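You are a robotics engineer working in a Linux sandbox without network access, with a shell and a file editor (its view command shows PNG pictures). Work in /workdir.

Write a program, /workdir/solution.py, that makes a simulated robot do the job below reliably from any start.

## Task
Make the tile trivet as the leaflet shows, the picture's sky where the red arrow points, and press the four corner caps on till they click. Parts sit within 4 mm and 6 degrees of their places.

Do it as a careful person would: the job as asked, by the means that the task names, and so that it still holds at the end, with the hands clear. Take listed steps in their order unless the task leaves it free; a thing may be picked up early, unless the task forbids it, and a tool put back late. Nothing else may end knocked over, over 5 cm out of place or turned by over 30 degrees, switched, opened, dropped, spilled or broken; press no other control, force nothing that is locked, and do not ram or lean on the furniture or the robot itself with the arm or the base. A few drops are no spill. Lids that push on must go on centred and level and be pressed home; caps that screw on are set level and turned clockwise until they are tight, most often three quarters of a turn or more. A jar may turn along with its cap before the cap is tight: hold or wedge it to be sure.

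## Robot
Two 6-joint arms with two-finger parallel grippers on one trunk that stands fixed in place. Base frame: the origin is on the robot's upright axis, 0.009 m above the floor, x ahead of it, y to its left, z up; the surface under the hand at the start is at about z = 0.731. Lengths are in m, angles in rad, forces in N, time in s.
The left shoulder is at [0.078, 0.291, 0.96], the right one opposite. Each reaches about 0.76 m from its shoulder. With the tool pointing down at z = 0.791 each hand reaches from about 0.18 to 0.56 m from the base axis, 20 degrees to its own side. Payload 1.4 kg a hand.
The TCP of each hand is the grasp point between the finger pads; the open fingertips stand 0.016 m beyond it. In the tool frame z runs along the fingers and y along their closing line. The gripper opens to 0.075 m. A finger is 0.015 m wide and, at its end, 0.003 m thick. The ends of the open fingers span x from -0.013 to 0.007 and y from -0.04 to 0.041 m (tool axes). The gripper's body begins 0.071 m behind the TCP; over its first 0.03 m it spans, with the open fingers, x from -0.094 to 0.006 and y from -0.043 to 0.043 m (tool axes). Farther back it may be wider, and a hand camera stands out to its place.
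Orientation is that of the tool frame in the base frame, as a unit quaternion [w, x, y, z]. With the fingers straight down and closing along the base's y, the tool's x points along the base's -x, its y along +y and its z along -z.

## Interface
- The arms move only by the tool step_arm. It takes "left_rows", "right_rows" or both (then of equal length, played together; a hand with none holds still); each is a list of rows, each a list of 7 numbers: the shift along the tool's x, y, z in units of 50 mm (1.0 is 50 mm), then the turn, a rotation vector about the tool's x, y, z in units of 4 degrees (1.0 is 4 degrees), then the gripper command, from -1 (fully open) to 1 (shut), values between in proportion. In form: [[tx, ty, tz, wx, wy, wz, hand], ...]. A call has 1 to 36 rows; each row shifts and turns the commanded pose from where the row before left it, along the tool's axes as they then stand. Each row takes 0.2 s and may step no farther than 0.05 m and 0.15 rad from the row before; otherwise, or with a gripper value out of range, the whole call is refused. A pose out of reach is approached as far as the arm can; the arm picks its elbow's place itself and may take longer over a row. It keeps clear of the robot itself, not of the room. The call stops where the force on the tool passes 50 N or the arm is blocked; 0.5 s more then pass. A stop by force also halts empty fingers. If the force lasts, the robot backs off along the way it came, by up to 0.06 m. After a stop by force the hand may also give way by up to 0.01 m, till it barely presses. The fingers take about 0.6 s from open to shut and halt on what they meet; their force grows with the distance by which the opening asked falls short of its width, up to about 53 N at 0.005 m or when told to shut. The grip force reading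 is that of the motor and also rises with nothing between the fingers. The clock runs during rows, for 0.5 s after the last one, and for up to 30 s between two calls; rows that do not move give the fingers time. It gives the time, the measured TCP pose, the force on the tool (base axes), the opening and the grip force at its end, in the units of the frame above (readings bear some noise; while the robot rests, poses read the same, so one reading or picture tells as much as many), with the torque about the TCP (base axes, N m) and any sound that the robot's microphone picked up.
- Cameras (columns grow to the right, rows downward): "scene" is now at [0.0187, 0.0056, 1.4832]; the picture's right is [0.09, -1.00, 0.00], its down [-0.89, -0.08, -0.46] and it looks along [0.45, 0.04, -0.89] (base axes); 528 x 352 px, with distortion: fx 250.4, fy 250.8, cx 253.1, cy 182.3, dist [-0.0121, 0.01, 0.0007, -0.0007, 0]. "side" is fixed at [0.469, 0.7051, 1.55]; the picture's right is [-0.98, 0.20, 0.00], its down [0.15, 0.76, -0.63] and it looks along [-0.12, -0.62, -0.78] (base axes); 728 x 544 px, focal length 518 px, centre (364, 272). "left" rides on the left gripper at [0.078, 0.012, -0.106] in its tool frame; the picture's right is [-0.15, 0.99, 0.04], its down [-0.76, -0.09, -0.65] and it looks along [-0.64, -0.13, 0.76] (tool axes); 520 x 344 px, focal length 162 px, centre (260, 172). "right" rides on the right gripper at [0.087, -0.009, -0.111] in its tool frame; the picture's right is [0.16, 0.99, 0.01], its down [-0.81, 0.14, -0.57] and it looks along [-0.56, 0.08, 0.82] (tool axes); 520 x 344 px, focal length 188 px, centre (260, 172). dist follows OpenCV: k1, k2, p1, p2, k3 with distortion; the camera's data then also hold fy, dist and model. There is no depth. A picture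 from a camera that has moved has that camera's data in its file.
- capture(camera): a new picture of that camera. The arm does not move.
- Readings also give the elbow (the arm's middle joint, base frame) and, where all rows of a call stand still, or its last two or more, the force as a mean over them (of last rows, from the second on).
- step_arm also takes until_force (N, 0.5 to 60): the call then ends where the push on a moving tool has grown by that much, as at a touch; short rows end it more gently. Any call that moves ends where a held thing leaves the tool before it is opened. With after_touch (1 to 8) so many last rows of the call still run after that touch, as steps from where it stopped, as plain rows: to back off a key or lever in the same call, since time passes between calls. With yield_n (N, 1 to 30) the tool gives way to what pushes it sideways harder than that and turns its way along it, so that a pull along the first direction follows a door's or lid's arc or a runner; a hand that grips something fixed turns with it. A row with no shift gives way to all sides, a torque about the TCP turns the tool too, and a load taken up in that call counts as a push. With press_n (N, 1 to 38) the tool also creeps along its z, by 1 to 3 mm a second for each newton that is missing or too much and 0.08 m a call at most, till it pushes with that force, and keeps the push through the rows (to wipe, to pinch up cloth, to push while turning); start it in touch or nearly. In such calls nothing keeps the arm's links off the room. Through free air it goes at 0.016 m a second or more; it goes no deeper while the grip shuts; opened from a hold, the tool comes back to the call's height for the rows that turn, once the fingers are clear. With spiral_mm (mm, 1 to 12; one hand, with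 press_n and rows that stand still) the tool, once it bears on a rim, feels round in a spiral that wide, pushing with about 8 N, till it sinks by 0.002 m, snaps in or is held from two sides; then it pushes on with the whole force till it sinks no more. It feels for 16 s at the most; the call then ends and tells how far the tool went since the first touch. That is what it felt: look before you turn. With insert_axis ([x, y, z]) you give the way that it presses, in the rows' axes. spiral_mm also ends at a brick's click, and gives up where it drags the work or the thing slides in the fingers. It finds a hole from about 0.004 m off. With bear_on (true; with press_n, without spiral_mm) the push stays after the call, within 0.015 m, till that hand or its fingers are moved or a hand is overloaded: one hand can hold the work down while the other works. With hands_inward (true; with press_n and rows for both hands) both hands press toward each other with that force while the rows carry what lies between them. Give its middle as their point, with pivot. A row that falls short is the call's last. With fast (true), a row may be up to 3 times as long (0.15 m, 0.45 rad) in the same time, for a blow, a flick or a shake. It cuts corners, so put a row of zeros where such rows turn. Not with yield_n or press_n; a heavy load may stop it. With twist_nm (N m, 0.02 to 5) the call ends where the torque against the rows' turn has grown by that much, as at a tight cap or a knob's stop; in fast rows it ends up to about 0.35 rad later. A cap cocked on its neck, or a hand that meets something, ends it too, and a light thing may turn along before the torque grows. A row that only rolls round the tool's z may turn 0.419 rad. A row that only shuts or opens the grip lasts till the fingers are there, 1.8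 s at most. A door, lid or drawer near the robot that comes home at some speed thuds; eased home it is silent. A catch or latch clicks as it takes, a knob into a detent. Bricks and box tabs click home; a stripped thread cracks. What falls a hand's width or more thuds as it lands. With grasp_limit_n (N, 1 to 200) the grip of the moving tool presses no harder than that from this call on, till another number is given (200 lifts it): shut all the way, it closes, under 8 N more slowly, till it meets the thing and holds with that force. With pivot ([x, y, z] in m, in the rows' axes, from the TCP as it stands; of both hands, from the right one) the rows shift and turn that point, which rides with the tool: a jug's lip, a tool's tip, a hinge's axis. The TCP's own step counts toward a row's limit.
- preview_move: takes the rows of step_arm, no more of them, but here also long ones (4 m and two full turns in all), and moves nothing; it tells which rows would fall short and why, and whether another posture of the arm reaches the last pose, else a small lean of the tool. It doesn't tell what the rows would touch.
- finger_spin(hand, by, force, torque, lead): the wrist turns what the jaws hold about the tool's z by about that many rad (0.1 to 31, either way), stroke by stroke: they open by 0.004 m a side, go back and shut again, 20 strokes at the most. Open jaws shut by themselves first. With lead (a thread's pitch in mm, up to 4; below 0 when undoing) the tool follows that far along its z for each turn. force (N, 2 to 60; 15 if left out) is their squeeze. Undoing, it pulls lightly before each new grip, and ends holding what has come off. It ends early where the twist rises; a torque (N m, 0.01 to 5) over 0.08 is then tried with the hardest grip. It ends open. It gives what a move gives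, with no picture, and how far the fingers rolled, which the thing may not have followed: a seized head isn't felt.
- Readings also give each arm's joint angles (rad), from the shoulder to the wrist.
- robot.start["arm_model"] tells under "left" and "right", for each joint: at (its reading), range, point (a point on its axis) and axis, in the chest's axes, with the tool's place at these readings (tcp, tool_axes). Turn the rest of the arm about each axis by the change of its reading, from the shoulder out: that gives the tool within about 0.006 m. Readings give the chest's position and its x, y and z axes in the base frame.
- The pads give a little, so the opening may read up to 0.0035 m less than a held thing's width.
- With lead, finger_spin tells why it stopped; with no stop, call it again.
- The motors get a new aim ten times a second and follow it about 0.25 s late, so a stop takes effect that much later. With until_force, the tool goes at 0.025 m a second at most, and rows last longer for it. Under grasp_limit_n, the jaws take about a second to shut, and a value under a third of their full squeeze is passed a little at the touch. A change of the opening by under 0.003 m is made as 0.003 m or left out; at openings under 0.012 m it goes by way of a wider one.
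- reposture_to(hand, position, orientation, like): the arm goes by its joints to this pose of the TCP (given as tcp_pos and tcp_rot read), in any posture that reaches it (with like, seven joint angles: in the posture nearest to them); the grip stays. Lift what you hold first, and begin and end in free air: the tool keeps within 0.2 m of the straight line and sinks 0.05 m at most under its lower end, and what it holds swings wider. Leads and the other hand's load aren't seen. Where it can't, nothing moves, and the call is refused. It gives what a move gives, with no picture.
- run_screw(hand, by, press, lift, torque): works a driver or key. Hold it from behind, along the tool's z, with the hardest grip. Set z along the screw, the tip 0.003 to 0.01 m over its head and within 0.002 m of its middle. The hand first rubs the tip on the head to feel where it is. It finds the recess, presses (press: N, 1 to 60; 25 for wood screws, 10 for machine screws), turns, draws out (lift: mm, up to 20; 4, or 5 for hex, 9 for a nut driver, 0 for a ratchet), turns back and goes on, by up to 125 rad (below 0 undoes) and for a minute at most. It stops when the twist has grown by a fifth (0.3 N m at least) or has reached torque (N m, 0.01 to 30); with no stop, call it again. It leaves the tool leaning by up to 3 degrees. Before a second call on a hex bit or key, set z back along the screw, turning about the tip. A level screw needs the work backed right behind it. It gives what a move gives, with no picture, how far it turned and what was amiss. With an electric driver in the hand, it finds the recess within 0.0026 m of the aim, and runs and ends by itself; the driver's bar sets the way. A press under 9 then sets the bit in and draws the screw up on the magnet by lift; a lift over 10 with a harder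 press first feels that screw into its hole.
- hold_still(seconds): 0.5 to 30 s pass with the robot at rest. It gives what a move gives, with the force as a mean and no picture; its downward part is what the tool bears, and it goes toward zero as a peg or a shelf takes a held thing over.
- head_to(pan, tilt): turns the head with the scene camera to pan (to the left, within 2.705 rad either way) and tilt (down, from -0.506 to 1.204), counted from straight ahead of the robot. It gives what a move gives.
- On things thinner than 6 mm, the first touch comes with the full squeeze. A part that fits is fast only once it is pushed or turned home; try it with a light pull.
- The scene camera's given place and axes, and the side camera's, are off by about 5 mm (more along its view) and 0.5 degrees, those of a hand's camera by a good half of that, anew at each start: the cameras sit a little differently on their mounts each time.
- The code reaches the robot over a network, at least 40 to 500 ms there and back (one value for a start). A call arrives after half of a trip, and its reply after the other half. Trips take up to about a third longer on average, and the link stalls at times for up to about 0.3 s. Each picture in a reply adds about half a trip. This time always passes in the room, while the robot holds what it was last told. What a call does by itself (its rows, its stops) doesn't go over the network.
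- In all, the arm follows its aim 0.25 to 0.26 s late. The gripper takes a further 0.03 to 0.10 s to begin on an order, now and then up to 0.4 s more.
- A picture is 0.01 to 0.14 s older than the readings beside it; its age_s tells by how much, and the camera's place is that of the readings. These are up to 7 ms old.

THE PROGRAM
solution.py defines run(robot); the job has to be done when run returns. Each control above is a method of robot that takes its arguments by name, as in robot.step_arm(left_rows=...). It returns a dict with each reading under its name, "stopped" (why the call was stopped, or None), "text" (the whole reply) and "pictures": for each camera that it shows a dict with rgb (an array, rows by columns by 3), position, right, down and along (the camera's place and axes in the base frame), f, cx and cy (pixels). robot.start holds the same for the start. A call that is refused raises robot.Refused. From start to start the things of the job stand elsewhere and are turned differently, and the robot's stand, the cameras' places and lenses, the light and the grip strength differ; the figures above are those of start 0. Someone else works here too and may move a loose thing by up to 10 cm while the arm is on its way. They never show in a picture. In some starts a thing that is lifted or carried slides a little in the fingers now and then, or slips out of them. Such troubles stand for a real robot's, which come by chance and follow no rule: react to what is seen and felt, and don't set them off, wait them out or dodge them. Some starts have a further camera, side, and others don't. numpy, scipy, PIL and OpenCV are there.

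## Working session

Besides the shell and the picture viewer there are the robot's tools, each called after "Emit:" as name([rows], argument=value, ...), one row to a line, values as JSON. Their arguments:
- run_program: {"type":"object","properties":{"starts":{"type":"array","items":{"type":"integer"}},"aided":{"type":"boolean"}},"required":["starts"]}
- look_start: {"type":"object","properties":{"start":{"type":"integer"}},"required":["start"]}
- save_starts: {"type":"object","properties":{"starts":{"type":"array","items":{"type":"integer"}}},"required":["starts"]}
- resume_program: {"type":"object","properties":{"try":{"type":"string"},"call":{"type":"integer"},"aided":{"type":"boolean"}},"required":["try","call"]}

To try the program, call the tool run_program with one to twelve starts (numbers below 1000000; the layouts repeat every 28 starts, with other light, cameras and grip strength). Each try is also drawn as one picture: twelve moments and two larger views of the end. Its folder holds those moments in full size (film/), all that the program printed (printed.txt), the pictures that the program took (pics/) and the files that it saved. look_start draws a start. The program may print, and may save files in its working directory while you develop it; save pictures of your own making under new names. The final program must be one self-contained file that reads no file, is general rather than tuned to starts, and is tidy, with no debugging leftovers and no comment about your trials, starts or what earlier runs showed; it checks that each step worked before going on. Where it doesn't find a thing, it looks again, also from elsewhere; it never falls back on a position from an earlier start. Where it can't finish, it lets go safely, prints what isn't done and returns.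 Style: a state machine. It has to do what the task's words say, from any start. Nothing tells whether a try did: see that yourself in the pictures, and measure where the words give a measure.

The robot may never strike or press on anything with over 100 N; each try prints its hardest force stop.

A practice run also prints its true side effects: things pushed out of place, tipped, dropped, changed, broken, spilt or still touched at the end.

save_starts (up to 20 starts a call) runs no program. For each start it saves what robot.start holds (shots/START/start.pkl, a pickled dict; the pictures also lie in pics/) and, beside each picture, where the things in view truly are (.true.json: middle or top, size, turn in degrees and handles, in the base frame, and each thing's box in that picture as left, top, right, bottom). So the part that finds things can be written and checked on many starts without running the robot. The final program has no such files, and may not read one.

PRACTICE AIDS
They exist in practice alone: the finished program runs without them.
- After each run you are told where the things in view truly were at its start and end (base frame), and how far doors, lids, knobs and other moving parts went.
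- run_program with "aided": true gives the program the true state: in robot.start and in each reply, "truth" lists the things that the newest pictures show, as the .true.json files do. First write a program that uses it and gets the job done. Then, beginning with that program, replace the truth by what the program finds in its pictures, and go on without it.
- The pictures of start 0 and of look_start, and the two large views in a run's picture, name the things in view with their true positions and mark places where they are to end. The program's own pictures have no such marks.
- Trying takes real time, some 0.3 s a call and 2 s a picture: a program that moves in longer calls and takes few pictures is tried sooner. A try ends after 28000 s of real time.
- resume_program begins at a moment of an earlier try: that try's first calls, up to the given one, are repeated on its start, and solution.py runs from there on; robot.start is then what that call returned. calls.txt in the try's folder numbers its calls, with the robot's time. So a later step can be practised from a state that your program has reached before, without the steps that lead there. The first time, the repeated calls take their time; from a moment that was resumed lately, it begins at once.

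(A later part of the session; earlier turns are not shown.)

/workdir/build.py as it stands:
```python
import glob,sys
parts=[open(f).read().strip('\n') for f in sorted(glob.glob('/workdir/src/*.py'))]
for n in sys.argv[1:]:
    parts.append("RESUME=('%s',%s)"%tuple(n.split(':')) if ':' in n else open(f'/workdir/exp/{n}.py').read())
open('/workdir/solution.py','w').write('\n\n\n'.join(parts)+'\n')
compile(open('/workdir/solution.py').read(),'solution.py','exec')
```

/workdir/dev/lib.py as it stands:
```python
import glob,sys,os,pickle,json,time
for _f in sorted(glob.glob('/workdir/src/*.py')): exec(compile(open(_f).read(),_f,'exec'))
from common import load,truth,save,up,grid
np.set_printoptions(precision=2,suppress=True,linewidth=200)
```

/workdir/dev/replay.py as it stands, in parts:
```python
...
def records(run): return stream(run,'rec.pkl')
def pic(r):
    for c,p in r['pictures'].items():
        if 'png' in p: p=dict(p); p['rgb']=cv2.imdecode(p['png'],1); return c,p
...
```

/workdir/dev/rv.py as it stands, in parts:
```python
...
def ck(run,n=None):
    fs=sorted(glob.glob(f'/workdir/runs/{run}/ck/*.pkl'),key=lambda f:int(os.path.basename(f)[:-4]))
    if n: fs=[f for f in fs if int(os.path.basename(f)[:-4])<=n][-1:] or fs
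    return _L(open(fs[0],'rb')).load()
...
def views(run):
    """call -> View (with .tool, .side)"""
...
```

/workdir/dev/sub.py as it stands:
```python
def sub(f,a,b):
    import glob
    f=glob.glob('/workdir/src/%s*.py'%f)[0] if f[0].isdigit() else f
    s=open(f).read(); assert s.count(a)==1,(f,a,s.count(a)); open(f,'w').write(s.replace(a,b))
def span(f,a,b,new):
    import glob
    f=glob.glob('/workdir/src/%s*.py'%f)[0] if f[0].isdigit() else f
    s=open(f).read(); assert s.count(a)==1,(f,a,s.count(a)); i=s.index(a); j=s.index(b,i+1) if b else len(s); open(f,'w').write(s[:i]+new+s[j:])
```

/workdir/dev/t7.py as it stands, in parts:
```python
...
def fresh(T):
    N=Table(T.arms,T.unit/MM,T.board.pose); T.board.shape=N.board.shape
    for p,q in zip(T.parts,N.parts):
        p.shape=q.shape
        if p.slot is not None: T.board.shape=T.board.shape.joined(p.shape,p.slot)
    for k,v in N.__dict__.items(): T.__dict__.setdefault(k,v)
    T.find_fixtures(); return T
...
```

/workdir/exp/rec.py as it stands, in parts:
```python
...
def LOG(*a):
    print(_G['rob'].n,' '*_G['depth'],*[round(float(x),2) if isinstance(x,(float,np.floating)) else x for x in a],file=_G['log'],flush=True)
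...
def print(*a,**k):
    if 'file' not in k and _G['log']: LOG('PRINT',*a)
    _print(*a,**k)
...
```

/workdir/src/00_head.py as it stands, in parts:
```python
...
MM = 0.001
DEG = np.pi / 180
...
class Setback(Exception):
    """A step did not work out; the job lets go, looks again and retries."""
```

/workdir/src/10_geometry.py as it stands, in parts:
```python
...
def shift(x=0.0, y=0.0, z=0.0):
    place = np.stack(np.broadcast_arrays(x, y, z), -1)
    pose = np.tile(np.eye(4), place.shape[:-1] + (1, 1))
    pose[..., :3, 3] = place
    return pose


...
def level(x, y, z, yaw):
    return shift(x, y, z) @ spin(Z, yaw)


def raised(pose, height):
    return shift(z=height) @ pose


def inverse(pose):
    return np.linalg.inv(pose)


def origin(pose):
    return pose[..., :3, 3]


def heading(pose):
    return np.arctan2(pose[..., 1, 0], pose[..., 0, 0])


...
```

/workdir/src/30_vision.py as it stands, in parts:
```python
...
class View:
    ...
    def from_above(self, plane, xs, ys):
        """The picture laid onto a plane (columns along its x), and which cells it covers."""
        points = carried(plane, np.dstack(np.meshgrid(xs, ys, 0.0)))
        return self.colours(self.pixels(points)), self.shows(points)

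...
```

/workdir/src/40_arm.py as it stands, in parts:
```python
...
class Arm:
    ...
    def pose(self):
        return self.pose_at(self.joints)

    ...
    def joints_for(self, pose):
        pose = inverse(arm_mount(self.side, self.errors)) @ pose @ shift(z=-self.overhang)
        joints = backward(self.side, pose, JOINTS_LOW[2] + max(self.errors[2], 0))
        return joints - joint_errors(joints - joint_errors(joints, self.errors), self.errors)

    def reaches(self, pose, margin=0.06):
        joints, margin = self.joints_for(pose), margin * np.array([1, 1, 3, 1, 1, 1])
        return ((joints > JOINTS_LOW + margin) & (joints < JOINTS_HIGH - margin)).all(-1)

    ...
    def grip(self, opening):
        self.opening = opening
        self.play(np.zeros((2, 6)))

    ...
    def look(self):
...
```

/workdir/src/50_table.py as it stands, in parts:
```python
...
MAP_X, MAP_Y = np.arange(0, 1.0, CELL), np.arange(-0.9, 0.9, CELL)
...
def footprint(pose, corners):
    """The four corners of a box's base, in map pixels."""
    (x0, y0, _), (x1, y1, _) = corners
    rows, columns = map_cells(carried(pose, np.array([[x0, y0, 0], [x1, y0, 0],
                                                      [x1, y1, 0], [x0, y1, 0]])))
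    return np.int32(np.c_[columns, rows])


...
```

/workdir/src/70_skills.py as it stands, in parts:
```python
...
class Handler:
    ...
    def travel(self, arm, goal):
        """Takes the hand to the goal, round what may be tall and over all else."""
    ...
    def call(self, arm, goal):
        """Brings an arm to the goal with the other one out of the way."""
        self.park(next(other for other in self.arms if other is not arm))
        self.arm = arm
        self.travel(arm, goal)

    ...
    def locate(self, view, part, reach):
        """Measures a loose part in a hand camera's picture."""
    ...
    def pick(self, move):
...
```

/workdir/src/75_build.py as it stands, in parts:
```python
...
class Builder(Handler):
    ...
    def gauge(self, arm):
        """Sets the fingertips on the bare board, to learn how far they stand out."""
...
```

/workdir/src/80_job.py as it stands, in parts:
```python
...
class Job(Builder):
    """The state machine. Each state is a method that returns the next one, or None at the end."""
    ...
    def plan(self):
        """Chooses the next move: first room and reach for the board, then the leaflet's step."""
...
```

```bash
cd /workdir/dev && ../lg 023_start3 1060 1140 'STATE +move|PRINT Set|travel' | tail -12; cat > t10.py <<'EOF'
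from t7 import *
run='023_start3'
J=ck(run,1125); T=fresh(J['table']); H=Job.__new__(Job); H.__dict__.update(J); H.ungauged=[]; H.inspections_due=0
s=H.plan(); m=H.move; arm=m.arm; p=m.part; print(s.__name__,p.name)
V=views(run); c=max(n for n in V if n<=1125 and V[n].side=='scene')
im=V[c].from_above(shift(z=T.height),MAP_X,MAP_Y)[0].clip(0,255).astype(np.uint8); im[...,2]=np.maximum(im[...,2],(T.walls>0)*200)
def fol(path,s):
    for q in path[::4]: cv2.polylines(im,[footprint(q@arm.hold,p.shape.boxes[-1])],True,(255,255,0))
arm.follow=fol; arm.settle=lambda *a,**k:0
arm.joints=arm.joints_for(raised(p.pose@m.grasp,0.02)); arm.load=p; arm.hold=inverse(m.grasp)
H.travel(arm,raised(m.goal@m.grasp,0.036))
cv2.imwrite('/workdir/v/a.png',np.ascontiguousarray(im.transpose(1,0,2)[::-1,::-1,::-1]))
EOF
python t10.py
```

```text
1080 STATE move 0.2 left long rail [520 461.8] -15 -> [331 84.2] -63 tilt -0.0
1080 travel left [485.7 471 795.7] [0.3 1.1 1 1.1 0 -0.6]
1092 travel left [315.5 114.3 800.9] [-0.7 0.5 1.9 0.7 0 -0.4]
1095 PRINT Setback: the board is not where it was
1096 travel left [296 -17 795.9] [-0.9 0.8 1.4 0.9 0 0.1]
1105 travel left [200 560 976] [1.1 0.3 1.5 1.3 0 0]
1114 STATE move_over long rail t=1652 real=1590
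1114 STATE move 4.35 left long rail [430.5 67.7] -91 -> [500 80] 90 tilt -0.0
1114 travel left [430.5 67.7 822.4] [-0.6 0.9 1.2 1 0 -1]
1130 travel left [500.6 88.8 796.6] [-0.4 0.9 1.2 1 0 1.9]
1136 PRINT Setback: stopped in row 1 (left hand): the force on the tool passed its limit at 113 N (the readings are from after the stop); the commanded pose is now the measured one
1137 travel left [500.6 88.8 796.6] [-0.4 0.9 1.2 1 0 1.9]
move_over long rail
```

View /workdir/v/a.png

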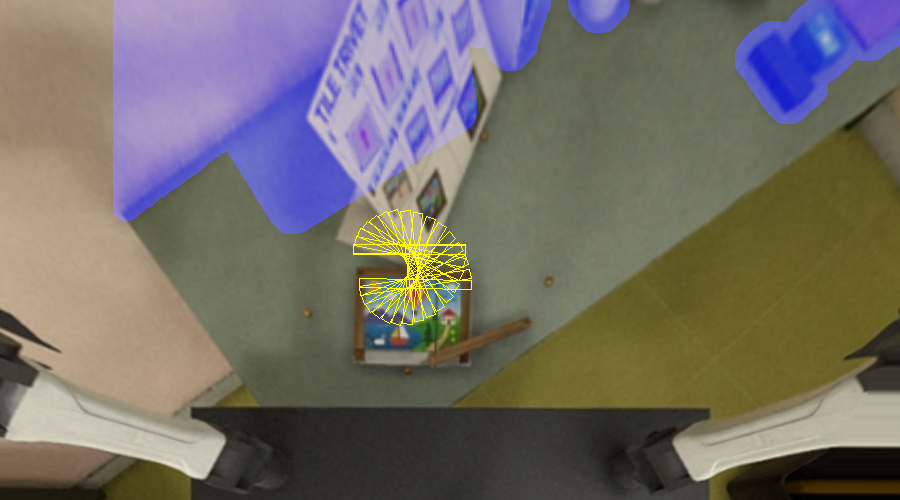

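```bash
cd /workdir/dev && sed -i 's/1125/1080/g' t10.py && python t10.py
```

```text
build long rail
```

View /workdir/v/a.png

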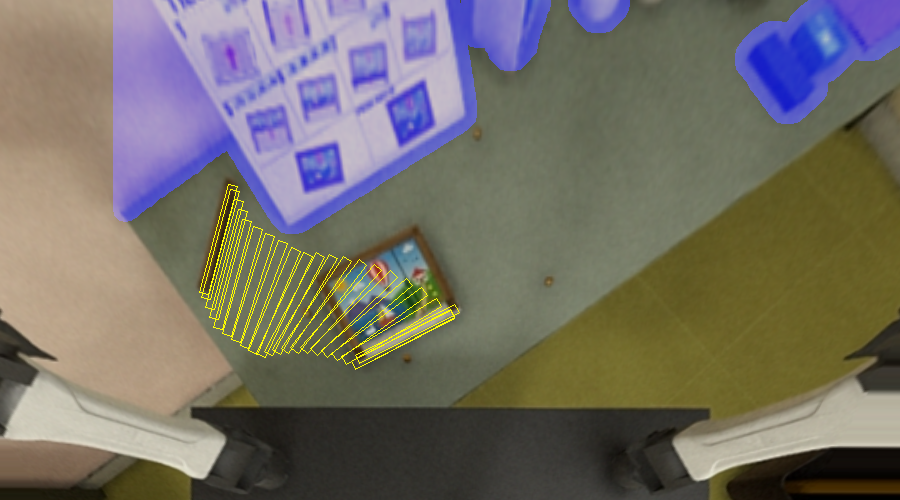

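```bash
cd /workdir && python build.py rec
```

```text
(no output)
```

Emit:
run_program(starts=[14,3], aided=true)

```text
start 14: the program ran to its end; ended at 1635 s after 1279 calls; force stops 0; side effects: none; picture: runs/024_start14/film.png
truly, at the start (base frame, m): trivet board middle [0.537, -0.007, 0.759], turned -77.0 degrees; short rail middle [0.393, 0.236, 0.748], turned -86.0 degrees; long rail middle [0.307, -0.034, 0.748], turned -100.0 degrees; short rail middle [0.394, -0.046, 0.748], turned 87.0 degrees; long rail middle [0.472, -0.271, 0.748], turned 86.0 degrees; sun tile middle [0.279, 0.223, 0.746], turned -5.0 degrees; cloud tile middle [0.533, -0.226, 0.746], turned 100.0 degrees; balloon tile middle [0.61, -0.162, 0.746], turned -102.0 degrees; birds tile middle [0.386, -0.344, 0.746], turned -21.0 degrees; peak tile middle [0.543, -0.475, 0.746], turned 35.0 degrees; ridge tile middle [0.571, -0.333, 0.746], turned -105.0 degrees; basket tile middle [0.662, 0.285, 0.746], turned 166.0 degrees; house tile middle [0.461, 0.313, 0.746], turned 115.0 degrees; swan tile middle [0.758, 0.354, 0.746], turned 159.0 degrees; boat tile middle [0.519, 0.358, 0.746], turned -71.0 degrees; fir tile middle [0.492, 0.218, 0.746], turned 33.0 degrees
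truly, at the end (base frame, m): trivet board middle [0.425, 0.003, 0.759], turned -64.0 degrees; short rail middle [0.47, -0.088, 0.761], turned 26.0 degrees; long rail middle [0.496, 0.037, 0.761], turned -64.0 degrees; short rail middle [0.381, 0.094, 0.761], turned -154.0 degrees; long rail middle [0.354, -0.031, 0.761], turned -64.0 degrees; sun tile middle [0.437, 0.086, 0.76], turned -64.0 degrees; cloud tile middle [0.456, 0.045, 0.76], turned -64.0 degrees; balloon tile middle [0.476, 0.005, 0.76], turned -64.0 degrees; birds tile middle [0.497, -0.039, 0.76], turned -64.0 degrees; peak tile middle [0.396, 0.066, 0.76], turned -64.0 degrees; ridge tile middle [0.416, 0.025, 0.76], turned -64.0 degrees; basket tile middle [0.435, -0.015, 0.76], turned -64.0 degrees; house tile middle [0.457, -0.059, 0.76], turned -64.0 degrees; swan tile middle [0.355, 0.046, 0.76], turned -64.0 degrees; boat tile middle [0.375, 0.006, 0.76], turned -64.0 degrees; fir tile middle [0.395, -0.035, 0.76], turned -64.0 degrees
Setback: the hand does not get over the tile 3 of row 1
Setback: the hand does not get over the tile 3 of row 1

start 3: the program ran to its end; ended at 1919 s after 1359 calls; force stops 0; side effects: none; picture: runs/024_start3/film.png
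truly, at the start (base frame, m): trivet board middle [0.524, 0.058, 0.748], turned -51.0 degrees; short rail middle [0.361, -0.172, 0.738], turned 125.0 degrees; long rail middle [0.281, 0.202, 0.738], turned 123.0 degrees; short rail middle [0.617, -0.265, 0.738], turned -45.0 degrees; long rail middle [0.357, -0.074, 0.738], turned -52.0 degrees; sun tile middle [0.226, 0.138, 0.736], turned -135.0 degrees; cloud tile middle [0.546, -0.354, 0.736], turned 158.0 degrees; balloon tile middle [0.738, -0.308, 0.736], turned 141.0 degrees; birds tile middle [0.628, -0.407, 0.736], turned -78.0 degrees; peak tile middle [0.369, 0.208, 0.736], turned -154.0 degrees; ridge tile middle [0.651, -0.217, 0.736], turned 91.0 degrees; basket tile middle [0.326, 0.372, 0.736], turned -104.0 degrees; house tile middle [0.405, 0.416, 0.736], turned -3.0 degrees; swan tile middle [0.488, 0.343, 0.736], turned 74.0 degrees; boat tile middle [0.775, -0.205, 0.736], turned -67.0 degrees; fir tile middle [0.315, 0.295, 0.736], turned -115.0 degrees
truly, at the end (base frame, m): trivet board middle [0.459, 0.161, 0.748], turned -62.0 degrees; short rail middle [0.411, 0.252, 0.751], turned -152.0 degrees; long rail middle [0.389, 0.124, 0.751], turned 118.0 degrees; short rail middle [0.508, 0.071, 0.751], turned 28.0 degrees; long rail middle [0.529, 0.199, 0.751], turned -62.0 degrees; sun tile middle [0.468, 0.246, 0.749], turned -62.0 degrees; cloud tile middle [0.489, 0.205, 0.749], turned -62.0 degrees; balloon tile middle [0.511, 0.165, 0.749], turned -62.0 degrees; birds tile middle [0.534, 0.122, 0.749], turned -62.0 degrees; peak tile middle [0.427, 0.224, 0.749], turned -62.0 degrees; ridge tile middle [0.449, 0.184, 0.749], turned -62.0 degrees; basket tile middle [0.471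, 0.144, 0.749], turned -62.0 degrees; house tile middle [0.494, 0.1, 0.749], turned -62.0 degrees; swan tile middle [0.387, 0.202, 0.749], turned -62.0 degrees; boat tile middle [0.409, 0.162, 0.749], turned -62.0 degrees; fir tile middle [0.431, 0.122, 0.749], turned -62.0 degrees
Setback: the board is not where it was
Setback: the cap is not where it was seen
Setback: the cap is not where it was seen
```

```bash
cd /workdir && for r in 024_start14 024_start3; do ./lg $r 0 99999 'GAP|!!|PRINT' | cut -c1-70 | tr '\n' ';'; echo; done; cd dev; python end.py 024_start14 024_start3; cat end.py | head -30; ls ../runs/024_start3/film
```

```text
101 GAP right 6.49;116 GAP left -0.4;216 GAP left 0.11;286 GAP right 2.06;358 GAP left -1.5;454 PRINT Setback: the hand does not get over the tile 3 of row 1;464 PRINT Setback: the hand does not get over the tile 3 of row 1;1099 GAP right 1.27;1142 !! None ['heard: snap'];1178 !! None ['heard: snap'];1228 !! None ['heard: snap'];1265 !! None ['heard: snap'];
93 PRINT Setback: the board is not where it was;110 GAP left 0.11;198 GAP left -0.81;243 GAP right 2.48;299 GAP left 2.55;1088 GAP left -0.3;1115 !! None ['heard: snap'];1141 !! None ['heard: snap'];1189 !! None ['heard: snap'];1221 PRINT Setback: the cap is not where it was seen;1262 PRINT Setback: the cap is not where it was seen;1345 !! None ['heard: snap'];
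024_start14 k 0.943 -64.0 -0.9,1.5 | -1.3,0.6 | -2.3,1.1 | 0.9,0.7 | -0.9,1.6 | -0.9,1.6 | -2.3,1.1 | 1.3,1.6 | -0.9,1.6 | -1.8,2.0 | -1.8,2.0
024_start3 k 0.954 -62.0 -1.6,1.7 | -1.7,1.0 | -2.2,1.6 | 0.4,1.7 | -1.4,1.3 | -1.9,2.0 | -2.4,2.6 | 1.0,2.3 | -0.7,1.9 | -1.3,2.5 | -1.8,3.1
"""end.py RUN...: offsets of parts from their places by the last truth (aided runs)"""
from rv import *
names='sun cloud balloon birds peak ridge basket house swan boat fir'.split()
for run in sys.argv[1:]:
    last=[r['truth'] for n,name,k,r in records(run) if name=='capture' and k['camera']=='scene' and r.get('truth')][-1]
    tr=last['things'] if isinstance(last,dict) else last
    b=[t for t in tr if 'board' in t['name']][0]; k=(b['size'][0]+b['size'][1])/.436; B=level(*b['centre'],b['yaw']*DEG); o=[]
    for i,n in enumerate(names):
        for t in tr:
            if t['name']==n+' tile':
                p=origin(inverse(B)@shift(*t['centre']))[:2]/MM-k*GRID*np.array([i%4-1.5,1-i//4]); o.append('%.1f,%.1f'%tuple(p))
    print(run,'k %.3f'%k,b['yaw'],' | '.join(o))
00_0s.png
01_103s.png
02_265s.png
03_510s.png
04_697s.png
05_926s.png
06_1237s.png
07_1424s.png
08_1594s.png
09_1745s.png
10_1798s.png
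11_1919s.png
```

```bash
cd /workdir && ./lg 024_start3 89 99 | cut -c1-130; ./lg 024_start3 1195 1320 'STATE +move|PRINT|FOUND|search cap|STATE look' ; cd dev; python - <<'EOF'
from rv import *
ims=[]
for run,cs in ('024_start14',[]),('024_start3',[93,1221,1262]):
    V=views(run); last=max(n for n in V if V[n].side!='scene')
    ims+=[V[c].rgb.astype(np.uint8) for c in [last]+cs]
    print(run,last)
cv2.imwrite('/workdir/v/a.png',np.vstack([np.hstack(ims[:3]),np.hstack(ims[3:]+[0*ims[0]])])[...,::-1])
EOF
```

```text
89 fit board [1.4 -1.4 0 0 0 0] 0.91
89 FOUND 1 0.68 t1r1 217,138,0 -135 0.93; t2r1 538,-358,0 158 0.93; t3r1 731,-312,0 144 0.89; t4r1 622,-409,0 -78 0.91; t1r2 360,2
89 STATE plan short rail t=122 real=132
89 STATE feel_board short rail t=122 real=132
89 travel right [444.8 79.2 797.3] [0.9 1.1 0.8 1 -0.2 1.8]
92 go [0.5 -3.8 -3.2] left [1.9 -0.1 1.7] [0.4 0.1 0.4]
93 fit board [-0.2 -0.6 -1.1 0.1 0.1 -0.7] 0.23
93 search board [-30 30 -10] 0.53
93 fit board [0.7 0 0 0 -0.1 -0.3] 0.16
93 search board [-36 52 0] 0.9
93 fit board [0.9 -0.7 0.2 0.2 -0.1 -0.1] 0.99
93 PRINT Setback: the board is not where it was
93 STATE recover short rail t=166 real=148
93 let_go
94 grip 6.0 6.1 [0.2 -1.5 -0.2]
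95 go [0 0 25] left [-0.9 0.4 1] [-0.1 -0.1 -0.1]
95 STATE survey short rail t=170 real=150
95 travel right [200 -560 976] [-1.1 0.2 1.6 1.3 0 0]
98 go [-0.8 0.2 0.5] left [0.6 0.5 0.6] [0 0 -0.1]
99 fit board [2.1 -1.9 0 0 0 0] 0.9
99 STATE plan short rail t=180 real=158
99 STATE feel_board short rail t=180 real=158
99 travel left [467.3 141.5 796.3] [-0.4 1 1.1 1 0 -0.5]
1195 STATE move 7.05 right cap [726 -54] 0 -> [666.6 -114.8] 0 tilt -0.0
1198 search cap [4.5 3 0] 0.85
1200 search cap [3 0 0] 0.8
1202 search cap [1.5 -3 0] 0.83
1204 search cap [0 -1.5 0] 0.75
1206 search cap [0 -3 0] 0.81
1216 STATE move_over cap t=1726 real=1576
1216 STATE move 6.92 right cap [676.6 -108.5] 1 -> [480 0] 90 tilt -45.0
1219 search cap [4.5 7.5 0] 0.63
1221 search cap [-7.5 0 0] 0.59
1221 PRINT Setback: the cap is not where it was seen
1226 FOUND 1 0.68 cap none
1226 STATE look_around cap t=1744 real=1587
1232 FOUND 3 0.68 cap none
1259 FOUND 10 0.5 cap 209,410,0 0 0.50
1259 STATE move 1.68 left cap [210 410] 0 -> [333.1 214.5] 38 tilt 10.0
1262 search cap [13.5 15 0] 0.5
1262 PRINT Setback: the cap is not where it was seen
1267 FOUND 1 0.68 cap 685,-102,0 0 0.75
1267 STATE move_over cap t=1797 real=1625
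1267 STATE move 7.53 right cap [686 -102] 0 -> [480 0] 0 tilt -45.0
1270 search cap [7.5 4.5 0] 0.62
1272 search cap [7.5 6 0] 0.61
1274 search cap [7.5 6 0] 0.59
1291 STATE move 0.0 left cap [481.9 2] 0 -> [332.1 213.9] -2 tilt -0.0
1294 search cap [-4.5 -4.5 0] 0.91
1296 search cap [0 0 0] 0.89
1298 search cap [1.5 0 0] 0.87
1300 search cap [-1.5 0 0] 0.88
024_start14 1276
024_start3 1356
```

View /workdir/v/a.png

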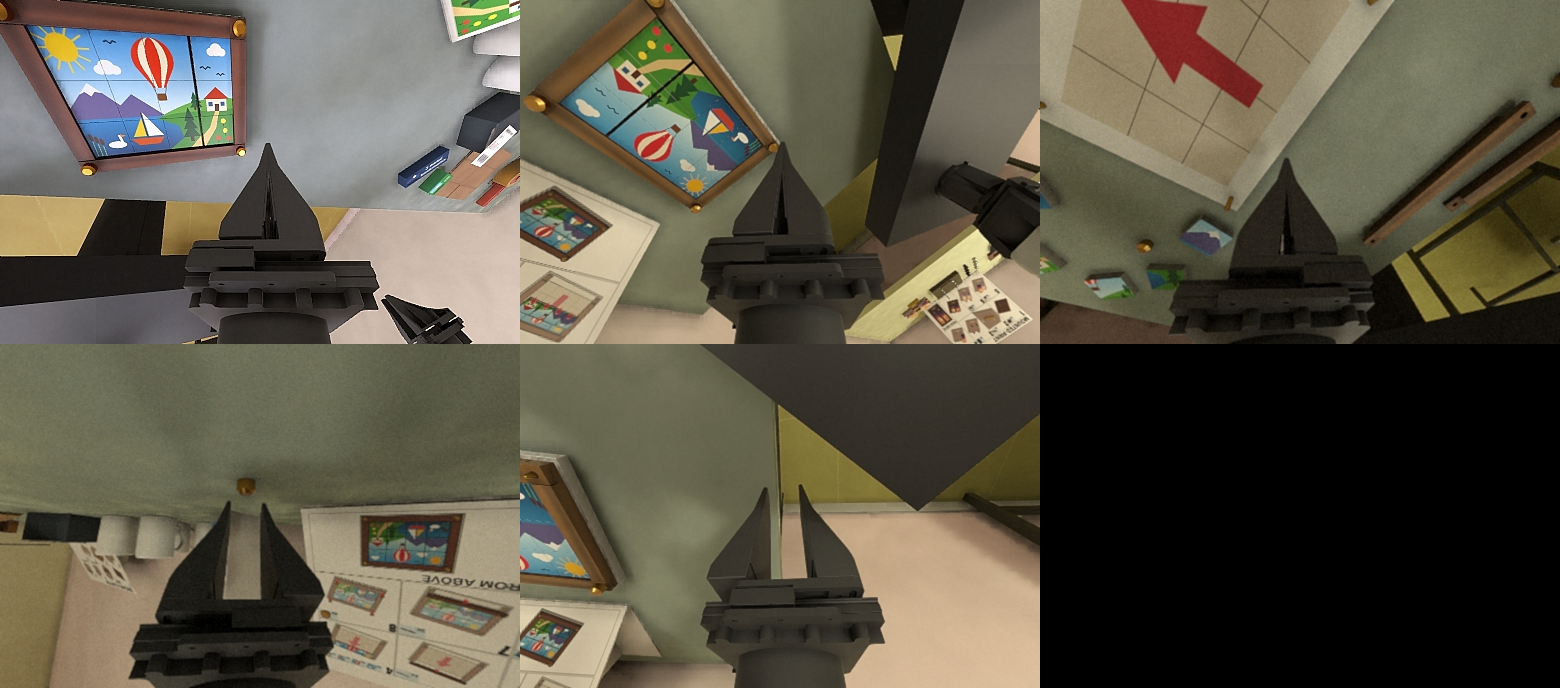

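```bash
cd /workdir && ./lg 024_start3 1219 1274 'fit cap' | head; ./lg 024_start14 436 470 'STATE +move|PRINT|go |travel' | cut -c1-110 | head -30; cd dev && python - <<'EOF'
from sub import sub,span
sub('80','''        self.gauge(self.ungauged.pop())
        return self.survey''','''        if self.setbacks < 3:
            self.gauge(self.ungauged[-1])
        self.ungauged.pop()
        return self.survey''')
sub('70','def locate(self, view, part, reach):','def locate(self, view, part, reach, least):')
sub('70','if merit < 1.1:','if merit < least:')
sub('70','self.locate(view, part, 0.025)','self.locate(view, part, 0.025, 1.1)')
sub('70','self.locate(arm.look(), part, 0.008)','self.locate(arm.look(), part, 0.01, 0.9)')
EOF
cat > ../exp/e10.py <<'EOF'
# ---- practice only: let parts fall over the board, to test the recovery
_rng=np.random.default_rng(); _dropped=set()
_build=Job.build
def build(s):
    _,arm,part,_,goal=s.move
    last_rail=part.shape.kind=='rail' and len(s.steps)==5
    if part in _dropped or part.shape.kind=='rail' or _rng.random()>(0.65 if part.shape.kind=='tile' else 1):
        _dropped.add(part); return _build(s)
    _dropped.add(part); s.pick(s.move)
    r=_rng.choice([0.006,0.02,0.05]); off=level(*_rng.normal(0,r,2),0,_rng.normal(0,10*r))
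    g=raised(goal@off@inverse(arm.hold),0.04)
    if not arm.reaches(g): g=raised(goal@inverse(arm.hold),0.04)
    s.travel(arm,g); arm.grip(arm.width+0.01)
    LOG('DROP',part.name,origin(off)/MM,heading(off)/DEG)
    raise Setback('drop')
Job.build=build
_p2=print
def print(*a,**k):
    if 'file' in k or not str(a[0]).startswith('Setback'): _p2(*a,**k)
    else: LOG('PRINT',*a)
EOF
cd .. && python build.py rec e10
```

```text
1219 fit cap [2 0.5 0 0 0 0] 0.69
1221 fit cap [-0.4 0 0 0 0 0] 0.44
1262 fit cap [1.4 0.5 0 0 0 0] 0.42
1270 fit cap [-0.2 -0.3 0 0 0 0] 0.94
1272 fit cap [-2.5 -1.8 0 0 0 0] 0.67
1274 fit cap [-3.6 -3.8 0 0 0 0] 0.67
437 go [-0.9 -1.4 -1.5] left [0.9 0.1 -0.3] [-0.1 0.2 0.1]
439 go [-5.2 0.7 -8.6] left [-0.6 1.9 1.5] [0 0.2 0.1]
440 go [-0.6 1.9 1.5] left [0.5 1.3 -0.5] [-0.2 0.1 0]
441 go [0.5 1.3 -14.5] left [0.1 -1.5 -1.9] [0.4 -0.2 0.1]
442 go [0.1 -1.5 -1.9] left [1.4 -0.3 0.6] [0 -0.1 0.1]
445 go [0 0 25] left [3 0.2 3.2] [-0.3 0.1 0.3]
446 travel right [200 -560 976] [-1.1 0.2 1.6 1.2 0 0.1]
448 go [-2.4 0.1 0.8] left [1.3 -0.3 0.5] [-0.1 -0.3 0.1]
449 STATE move 1.46 right tile 3 of row 1 [604.9 -166.8] -99 -> [468.6 1.8] -65 tilt 10.0
449 travel right [605.3 -164.4 809.2] [0.1 1.2 0.6 1.1 0.2 -1.8]
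451 go [-0.7 0.5 0.2] left [1.4 -0.6 2.1] [-0.1 0 -0.3]
453 go [17.4 0 -27.8] left [-0.7 -0.6 -0.4] [-0.1 -0.1 0]
454 PRINT Setback: the hand does not get over the tile 3 of row 1
456 go [0 0 25] left [2 -0.1 -0.3] [0.2 0 0]
456 travel right [200 -560 976] [-1.1 0.2 1.6 1.2 0 0.1]
458 go [3.8 0.5 -1.8] left [0.1 -1.5 -0.2] [-0.3 0.2 0.4]
459 STATE move 3.7 right tile 3 of row 1 [602.6 -167.3] -103 -> [468.6 1.8] -65 tilt -25.0
459 travel right [600.8 -174.9 810.6] [0.2 1.2 0.7 1 0.4 1.2]
461 go [-0.5 -3 -0.6] left [0 -0.5 1] [0.1 0.5 0.3]
463 go [14.7 -5 -29.9] left [-0.5 2.4 -1.5] [0 0 0]
464 PRINT Setback: the hand does not get over the tile 3 of row 1
466 go [0 0 25] left [0.7 0.4 -1.6] [-0.1 0 0]
466 travel right [200 -560 976] [-1.1 0.2 1.6 1.2 0 0.1]
468 go [-1.2 0.8 1.4] left [1 0.1 -0.6] [-0.2 0.1 0.2]
469 STATE move_over tile 3 of row 1 t=628 real=571
469 STATE move 4.7 right tile 3 of row 1 [601.4 -168] -106 -> [560 -160] -60 tilt -20.0
469 travel right [594.6 -166.1 810] [0.3 1.1 0.9 0.8 -0.2 -0.5]
```

Emit:
run_program(starts=[13,18], aided=true)

```text
start 13: the program ran to its end; ended at 1876 s after 1258 calls; force stops 0; side effects: none; picture: runs/025_start13/film.png
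truly, at the start (base frame, m): trivet board middle [0.517, -0.186, 0.765], turned -103.0 degrees; short rail middle [0.427, 0.1, 0.754], turned -89.0 degrees; long rail middle [0.336, -0.096, 0.754], turned -97.0 degrees; short rail middle [0.287, -0.446, 0.754], turned 54.0 degrees; long rail middle [0.384, -0.158, 0.754], turned -95.0 degrees; sun tile middle [0.655, 0.169, 0.752], turned 55.0 degrees; cloud tile middle [0.486, -0.613, 0.752], turned -130.0 degrees; balloon tile middle [0.407, -0.377, 0.752], turned 156.0 degrees; birds tile middle [0.65, 0.059, 0.752], turned 60.0 degrees; peak tile middle [0.558, 0.024, 0.752], turned -58.0 degrees; ridge tile middle [0.762, 0.052, 0.752], turned -112.0 degrees; basket tile middle [0.539, -0.494, 0.752], turned 60.0 degrees; house tile middle [0.411, -0.502, 0.752], turned -143.0 degrees; swan tile middle [0.455, 0.238, 0.752], turned 67.0 degrees; boat tile middle [0.778, 0.164, 0.752], turned -68.0 degrees; fir tile middle [0.559, -0.398, 0.752], turned 22.0 degrees
truly, at the end (base frame, m): trivet board middle [0.485, -0.181, 0.765], turned -71.0 degrees; short rail middle [0.519, -0.28, 0.768], turned -161.0 degrees; long rail middle [0.563, -0.155, 0.768], turned -71.0 degrees; short rail middle [0.451, -0.081, 0.768], turned 19.0 degrees; long rail middle [0.308, -0.512, 0.754], turned -120.0 degrees; sun tile middle [0.508, -0.097, 0.766], turned -71.0 degrees; cloud tile middle [0.523, -0.141, 0.766], turned -72.0 degrees; balloon tile middle [0.537, -0.186, 0.766], turned -72.0 degrees; birds tile middle [0.554, -0.233, 0.766], turned -71.0 degrees; peak tile middle [0.464, -0.112, 0.766], turned -71.0 degrees; ridge tile middle [0.488, -0.159, 0.771], turned -72.0 degrees; basket tile middle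 [0.539, -0.494, 0.752], turned 60.0 degrees; house tile middle [0.411, -0.502, 0.752], turned -143.0 degrees; swan tile middle [0.455, 0.238, 0.752], turned 67.0 degrees; boat tile middle [0.778, 0.164, 0.752], turned -68.0 degrees; fir tile middle [0.559, -0.398, 0.752], turned 22.0 degrees
Not done: tile 2 of row 2, tile 3 of row 2, tile 4 of row 2, tile 1 of row 3, tile 2 of row 3, tile 3 of row 3, tile 4 of row 3, long rail, cap, cap, cap, cap

start 18: the program ran to its end; ended at 3448 s after 2117 calls; force stops 0; side effects: none; picture: runs/025_start18/film.png
truly, at the start (base frame, m): trivet board middle [0.508, 0.046, 0.751], turned -86.0 degrees; short rail middle [0.38, 0.313, 0.739], turned -77.0 degrees; long rail middle [0.268, 0.025, 0.739], turned -87.0 degrees; short rail middle [0.449, -0.246, 0.739], turned -72.0 degrees; long rail middle [0.32, 0.057, 0.739], turned -90.0 degrees; sun tile middle [0.501, -0.142, 0.737], turned -138.0 degrees; cloud tile middle [0.628, -0.231, 0.737], turned -178.0 degrees; balloon tile middle [0.52, -0.216, 0.737], turned 101.0 degrees; birds tile middle [0.623, -0.306, 0.737], turned 169.0 degrees; peak tile middle [0.486, -0.404, 0.737], turned -103.0 degrees; ridge tile middle [0.677, 0.421, 0.737], turned 82.0 degrees; basket tile middle [0.332, 0.486, 0.737], turned 168.0 degrees; house tile middle [0.578, 0.237, 0.737], turned 159.0 degrees; swan tile middle [0.573, 0.352, 0.737], turned -140.0 degrees; boat tile middle [0.452, 0.282, 0.737], turned 10.0 degrees; fir tile middle [0.622, -0.135, 0.737], turned -171.0 degrees
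truly, at the end (base frame, m): trivet board middle [0.446, 0.041, 0.751], turned -112.0 degrees; short rail middle [0.49, 0.148, 0.754], turned -22.0 degrees; long rail middle [0.529, 0.006, 0.754], turned -112.0 degrees; short rail middle [0.402, -0.066, 0.754], turned -22.0 degrees; long rail middle [0.363, 0.075, 0.754], turned -112.0 degrees; sun tile middle [0.525, 0.094, 0.752], turned -112.0 degrees; cloud tile middle [0.506, 0.046, 0.752], turned -112.0 degrees; balloon tile middle [0.486, -0.002, 0.752], turned -112.0 degrees; birds tile middle [0.465, -0.052, 0.752], turned -112.0 degrees; peak tile middle [0.478, 0.114, 0.752], turned -112.0 degrees; ridge tile middle [0.458, 0.066, 0.752], turned -112.0 degrees; basket tile middle [0.438, 0.018, 0.752], turned -112.0 degrees; house tile middle [0.417, -0.032, 0.752], turned -112.0 degrees; swan tile middle [0.43, 0.133, 0.752], turned -112.0 degrees; boat tile middle [0.41, 0.085, 0.752], turned -112.0 degrees; fir tile middle [0.39, 0.038, 0.752], turned -112.0 degrees
Not done: cap, cap, cap, cap
```

```bash
cd /workdir && cat > sm <<'EOF'
#!/bin/bash
# sm RUN from to : very compact story
./lg $1 ${2:-0} ${3:-99999} 'STATE (move_o|draw|look|insp|build|give)|DROP|PRINT|FOUND' | sed -E 's/ t=.*//; s/STATE //; s/PRINT Setback: /! /; s/tile ([1-4]) of row ([1-3])/t\1r\2/g; s/the //g; s/ is not where it was seen/ notthere/; s/(move_over|draw_in|look_around|inspect) .*/\1/' | grep -v '! drop' | cut -c1-75 | tr '\n' ';'; echo
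EOF
chmod +x sm; ./sm 025_start13 330; echo; ./sm 025_start18 330
```

```text
334 FOUND 1 0.68 t1r1 493,-115,13 -59 0.85;334 draw_in;349 move_over;368 build t1r1;406 move_over;426 build t2r1;463 build t3r1;512 move_over;548 DROP t4r1 [-4.3 -6.6 0] -0.98;560 FOUND 1 0.68 t4r1 541,-236,13 -75 0.69;560 draw_in;574 move_over;597 build t4r1;643 inspect;651 move_over;666 ! stopped in row 4 (left hand): held thing left tool; commanded pose is;671 move_over;703 DROP t1r2 [-32.6 39.6 0] -31.63;717 FOUND 1 0.68 t1r2 461,-119,13 -75 0.72;717 draw_in;733 move_over;755 build t1r2;791 draw_in;809 move_over;822 ! hand does not get over t2r2;827 move_over;865 DROP t2r2 [7.3 12.8 0] 0.49;878 FOUND 1 0.68 t2r2 487,-162,13 -75 0.70;878 draw_in;881 ! t2r2 notthere;886 FOUND 1 0.68 t2r2 none;886 look_around;892 FOUND 3 0.68 t2r2 none;919 FOUND 10 0.5 t2r2 237,161,0 75 0.50;919 move_over;924 ! t2r2 notthere;929 FOUND 1 0.68 t2r2 none;929 look_around;935 FOUND 3 0.68 t2r2 none;962 FOUND 10 0.5 t2r2 233,126,0 75 0.50;962 move_over;967 ! t2r2 notthere;972 FOUND 1 0.68 t2r2 none;972 look_around;978 FOUND 3 0.68 t2r2 none;1005 FOUND 10 0.5 t2r2 373,-167,0 -90 0.50;1005 move_over;1010 ! t2r2 notthere;1015 FOUND 1 0.68 t2r2 none;1015 look_around;1021 FOUND 3 0.68 t2r2 none;1048 FOUND 10 0.5 t2r2 795,-10,0 -165 0.50;1048 ! cannot get at t2r2;1051 FOUND 1 0.68 t2r2 none;1051 look_around;1057 FOUND 3 0.68 t2r2 none;1084 FOUND 10 0.5 t2r2 397,-239,0 -29 0.50;1084 draw_in;1087 ! t2r2 notthere;1092 FOUND 1 0.68 t2r2 none;1092 look_around;1098 FOUND 3 0.68 t2r2 none;1125 FOUND 10 0.5 t2r2 149,626,0 -59 0.50;1125 move_over;1130 ! t2r2 notthere;1135 FOUND 1 0.68 t2r2 none;1135 look_around;1141 FOUND 3 0.68 t2r2 none;1168 FOUND 10 0.5 t2r2 290,-738,0 14 0.50;1168 build t2r2;1171 ! t2r2 notthere;1176 FOUND 1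 0.68 t2r2 none;1176 look_around;1182 FOUND 3 0.68 t2r2 none;1209 FOUND 10 0.5 t2r2 701,-38,0 -75 0.50;1209 draw_in;1212 ! t2r2 notthere;1217 FOUND 1 0.68 t2r2 none;1217 look_around;1223 FOUND 3 0.68 t2r2 none;1250 FOUND 10 0.5 t2r2 693,-82,0 -75 0.52;1250 move_over;1253 ! t2r2 notthere;1253 give_up t2r2;1253 PRINT Not done: t2r2, t3r2, t4r2, t1r3, t2r3, t3r3, t4r3, long rail, c;

343 DROP t1r1 [3.3 -4.3 0] -1.76;355 FOUND 1 0.68 t1r1 507,96,15 -105 0.82;355 draw_in;372 move_over;398 build t1r1;456 DROP t2r1 [3.4 0.1 0] 2.68;468 FOUND 1 0.68 t2r1 488,45,15 -105 0.79;468 draw_in;486 move_over;506 build t2r1;546 build t3r1;596 move_over;640 DROP t4r1 [-29.6 18.8 0] -14.29;653 FOUND 1 0.68 t4r1 454,-42,15 -114 0.69;653 draw_in;671 move_over;696 build t4r1;734 inspect;754 DROP t1r2 [1.3 -3.5 0] 2.69;768 FOUND 1 0.68 t1r2 458,114,15 -120 0.70;768 draw_in;783 move_over;803 build t1r2;843 move_over;881 DROP t2r2 [-4.3 0.2 0] -0.02;893 FOUND 1 0.68 t2r2 448,72,15 -110 0.69;893 draw_in;907 move_over;926 build t2r2;979 DROP t3r2 [-19.7 -11.8 0] -15.17;993 FOUND 1 0.68 t3r2 415,32,15 -120 0.78;993 move_over;1012 build t3r2;1078 DROP t4r2 [34 -32.9 0] 3.88;1092 FOUND 1 0.68 t4r2 405,-25,15 -114 0.79;1092 draw_in;1110 move_over;1130 build t4r2;1176 inspect;1184 build t1r3;1233 DROP t2r3 [64.8 -46.3 0] -27.29;1244 FOUND 1 0.68 t2r3 329,47,15 -135 0.87;1244 move_over;1268 build t2r3;1332 DROP t3r3 [26.1 -55.8 0] 1.63;1344 move_over;1371 build t3r3;1433 DROP t4r3 [1.7 -18 0] 10.98;1446 FOUND 1 0.68 t4r3 338,0,15 -110 0.68;1446 move_over;1466 build t4r3;1506 inspect;1514 build long rail;1560 DROP cap [-5 -9.8 0] -30.6;1573 FOUND 1 0.68 cap none;1573 look_around;1579 FOUND 3 0.68 cap none;1606 FOUND 10 0.5 cap 168,494,0 0 0.50;1606 build cap;1609 ! cap notthere;1614 FOUND 1 0.68 cap none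;1614 look_around;1620 FOUND 3 0.68 cap none;1647 FOUND 10 0.5 cap 469,-94,30 0 0.50;1647 move_over;1662 ! hand does not get over cap;1667 move_over;1676 ! fingers missed cap;1681 move_over;1694 ! hand does not get over cap;1699 move_over;1714 ! fingers missed cap;1719 draw_in;1744 FOUND 1 0.68 cap none;1744 look_around;1750 FOUND 3 0.68 cap none;1777 FOUND 10 0.5 cap 205,-147,0 0 0.58;1777 build cap;1780 ! cap notthere;1785 FOUND 1 0.68 cap none;1785 look_around;1791 FOUND 3 0.68 cap none;1818 FOUND 10 0.5 cap 469,-94,30 0 0.50;1818 draw_in;1845 FOUND 1 0.68 cap none;1845 look_around;1851 FOUND 3 0.68 cap none;1878 FOUND 10 0.5 cap 469,-94,30 0 0.50;1878 draw_in;1883 ! cap notthere;1888 FOUND 1 0.68 cap none;1888 look_around;1894 FOUND 3 0.68 cap none;1921 FOUND 10 0.5 cap 469,-94,30 0 0.50;1921 draw_in;1926 ! cap notthere;1931 FOUND 1 0.68 cap none;1931 look_around;1937 FOUND 3 0.68 cap none;1964 FOUND 10 0.5 cap 469,-94,30 0 0.50;1964 draw_in;1980 FOUND 1 0.68 cap none;1980 look_around;1986 FOUND 3 0.68 cap none;2013 FOUND 10 0.5 cap 468,-88,30 0 0.50;2013 move_over;2016 ! cap notthere;2021 FOUND 1 0.68 cap none;2021 look_around;2027 FOUND 3 0.68 cap none;2054 FOUND 10 0.5 cap 209,-182,0 0 0.50;2054 build cap;2059 ! cap notthere;2064 FOUND 1 0.68 cap none;2064 look_around;2070 FOUND 3 0.68 cap none;2097 FOUND 10 0.5 cap 469,-94,30 0 0.50;2097 draw_in;2112 ! hand does not get over cap;2112 give_up cap;2112 PRINT Not done: cap, cap, cap, cap;
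```

```bash
cd /workdir && ./lg 025_start13 878 881 'move|search tile|fit tile' | cut -c1-90; ./lg 025_start18 1647 1676 'move|search cap|fit cap|grip' | cut -c1-90 | head -24; cd dev; cat > show.py <<'EOF'
"""show.py RUN:call[:x0,y0,x1,y1] ... -> v/a.png (3 columns of 520x344)"""
from rv import *
ims=[];C={}
for a in sys.argv[1:]:
    a=a.split(':'); run=a[0] or run
    if run not in C: C[run]={n:pic(r)[1]['rgb'] for n,name,k,r in records(run) if name=='capture' and any(':%d'%n in b for b in sys.argv)}
    im=np.asarray(C[run][int(a[1])])
    if len(a)>2: x0,y0,x1,y1=map(int,a[2].split(',')); im=im[y0:y1,x0:x1]
    im=cv2.resize(im,(520,344),interpolation=cv2.INTER_CUBIC); cv2.putText(im,a[1],(4,16),0,.55,(255,255,0),2); ims.append(im)
n=min(3,len(ims)); ims+=[0*ims[0]]*(-len(ims)%n)
cv2.imwrite('/workdir/v/a.png',np.vstack([np.hstack(ims[i:i+n]) for i in range(0,len(ims),n)])[...,::-1])
EOF
python show.py 025_start13:881:130,30,390,202 :878:230,110,410,230 :919 025_start18:1647 :1650:160,60,360,192 :1670:160,60,360,192
```

```text
878 STATE move 1.39 right tile 2 of row 2 [487.3 -162.7] -75 -> [451.1 -189.4] -75 tilt -5
881 search tile [-3 0 3] 0.44
881 fit tile [1 -0.2 0.4 0 0 -1.1] 0.54
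881 search tile [-28.5 -4.5 15] 0.43
881 fit tile [-0.3 -0.2 0 0 0 -0.3] 0.4
881 search tile [-28.5 -9 15] 0.44
881 fit tile [-0.5 -0.2 0.1 0 0 -0.5] 0.34
881 search tile [-7.5 -3 15] 0.41
881 fit tile [-0.2 0.1 0.1 0 0 0.6] 0.42
881 search tile [-27 -10.5 15] 0.42
881 fit tile [-0.3 0.1 0.1 0 0 -0.1] 0.32
881 search tile [-30 -7.5 15] 0.43
881 fit tile [0 -0.1 -0.1 0 0 0.1] 0.35
1647 STATE move_over cap t=2710 real=2265
1647 STATE move 5.24 right cap [469.4 -94.6] 0 -> [380 -120] 90 tilt -0.0
1652 search cap [3 0 0] 0.59
1652 fit cap [0.6 -0.4 0 0 0 0] 0.59
1654 search cap [-3 6 0] 0.6
1654 fit cap [-0.1 0.1 0 0 0 0] 0.42
1654 search cap [1.5 3 0] 0.62
1654 fit cap [1.1 0.2 0 0 0 0] 0.36
1656 search cap [7.5 -1.5 0] 0.64
1656 fit cap [0.4 0.3 0 0 0 0] 0.43
1656 search cap [1.5 1.5 0] 0.63
1656 fit cap [-0.3 0.6 0 0 0 0] 0.48
1658 search cap [-4.5 4.5 0] 0.59
1658 fit cap [-0.1 0.2 0 0 0 0] 0.46
1658 search cap [1.5 1.5 0] 0.6
1658 fit cap [-0.1 0.1 0 0 0 0] 0.48
1660 search cap [7.5 -1.5 0] 0.6
1660 fit cap [-0.2 0.1 0 0 0 0] 0.53
1660 search cap [1.5 1.5 0] 0.59
1660 fit cap [0 -0.3 0 0 0 0] 0.48
1662 search cap [-4.5 4.5 0] 0.6
1662 fit cap [0.1 0.1 0 0 0 0] 0.5
1662 search cap [1.5 1.5 0] 0.61
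1662 fit cap [0.8 0 0 0 0 0] 0.41Traceback (most recent call last):
  File "/workdir/dev/show.py", line 7, in <module>
    im=np.asarray(C[run][int(a[1])])
                  ~~~~~~^^^^^^^^^^^
KeyError: 1650
```

View /workdir/v/a.png

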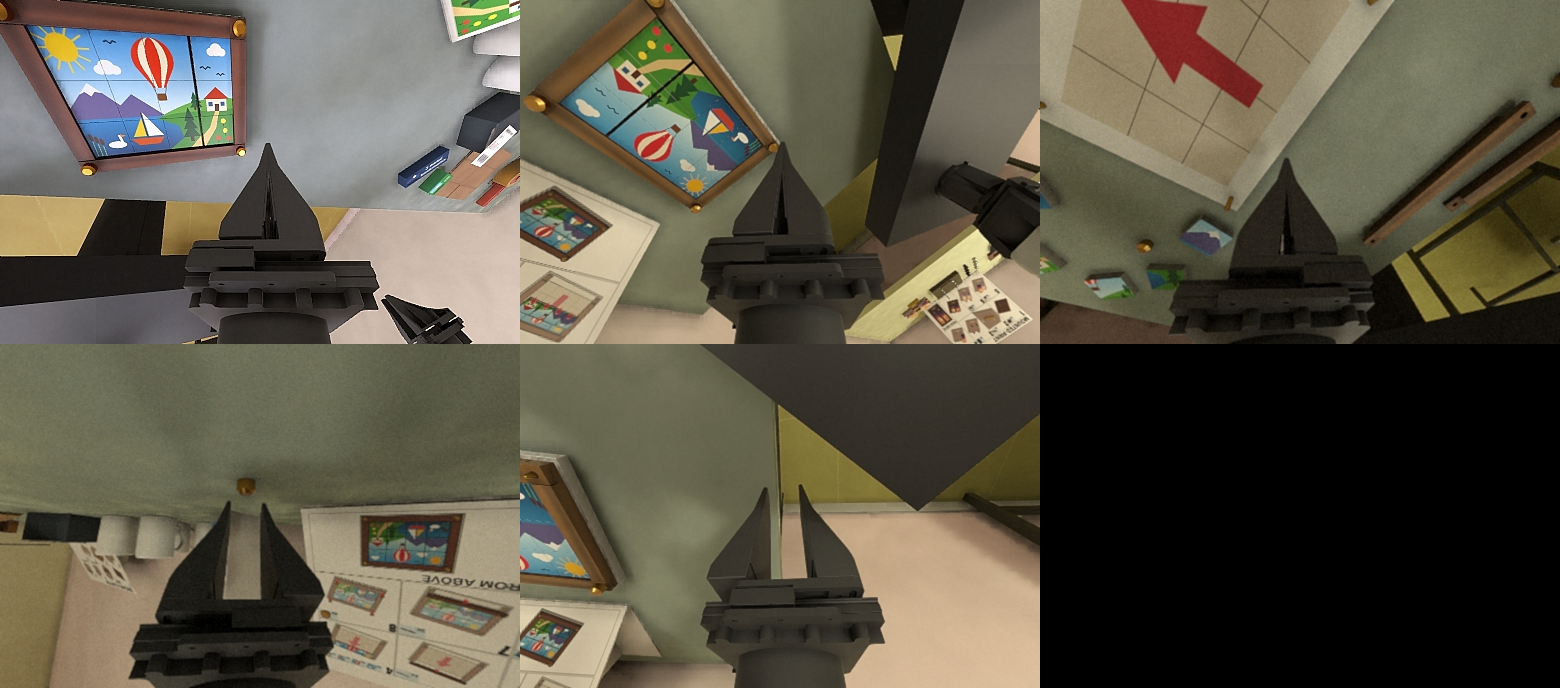

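```bash
cd /workdir/dev && python show.py 025_start13:881:130,30,390,202 :878:230,110,410,230 :919 025_start18:1647 :1652:160,60,360,192 :1656:160,60,360,192 && cp ../v/a.png ../v/b.png && echo ok
```

```text
ok
```

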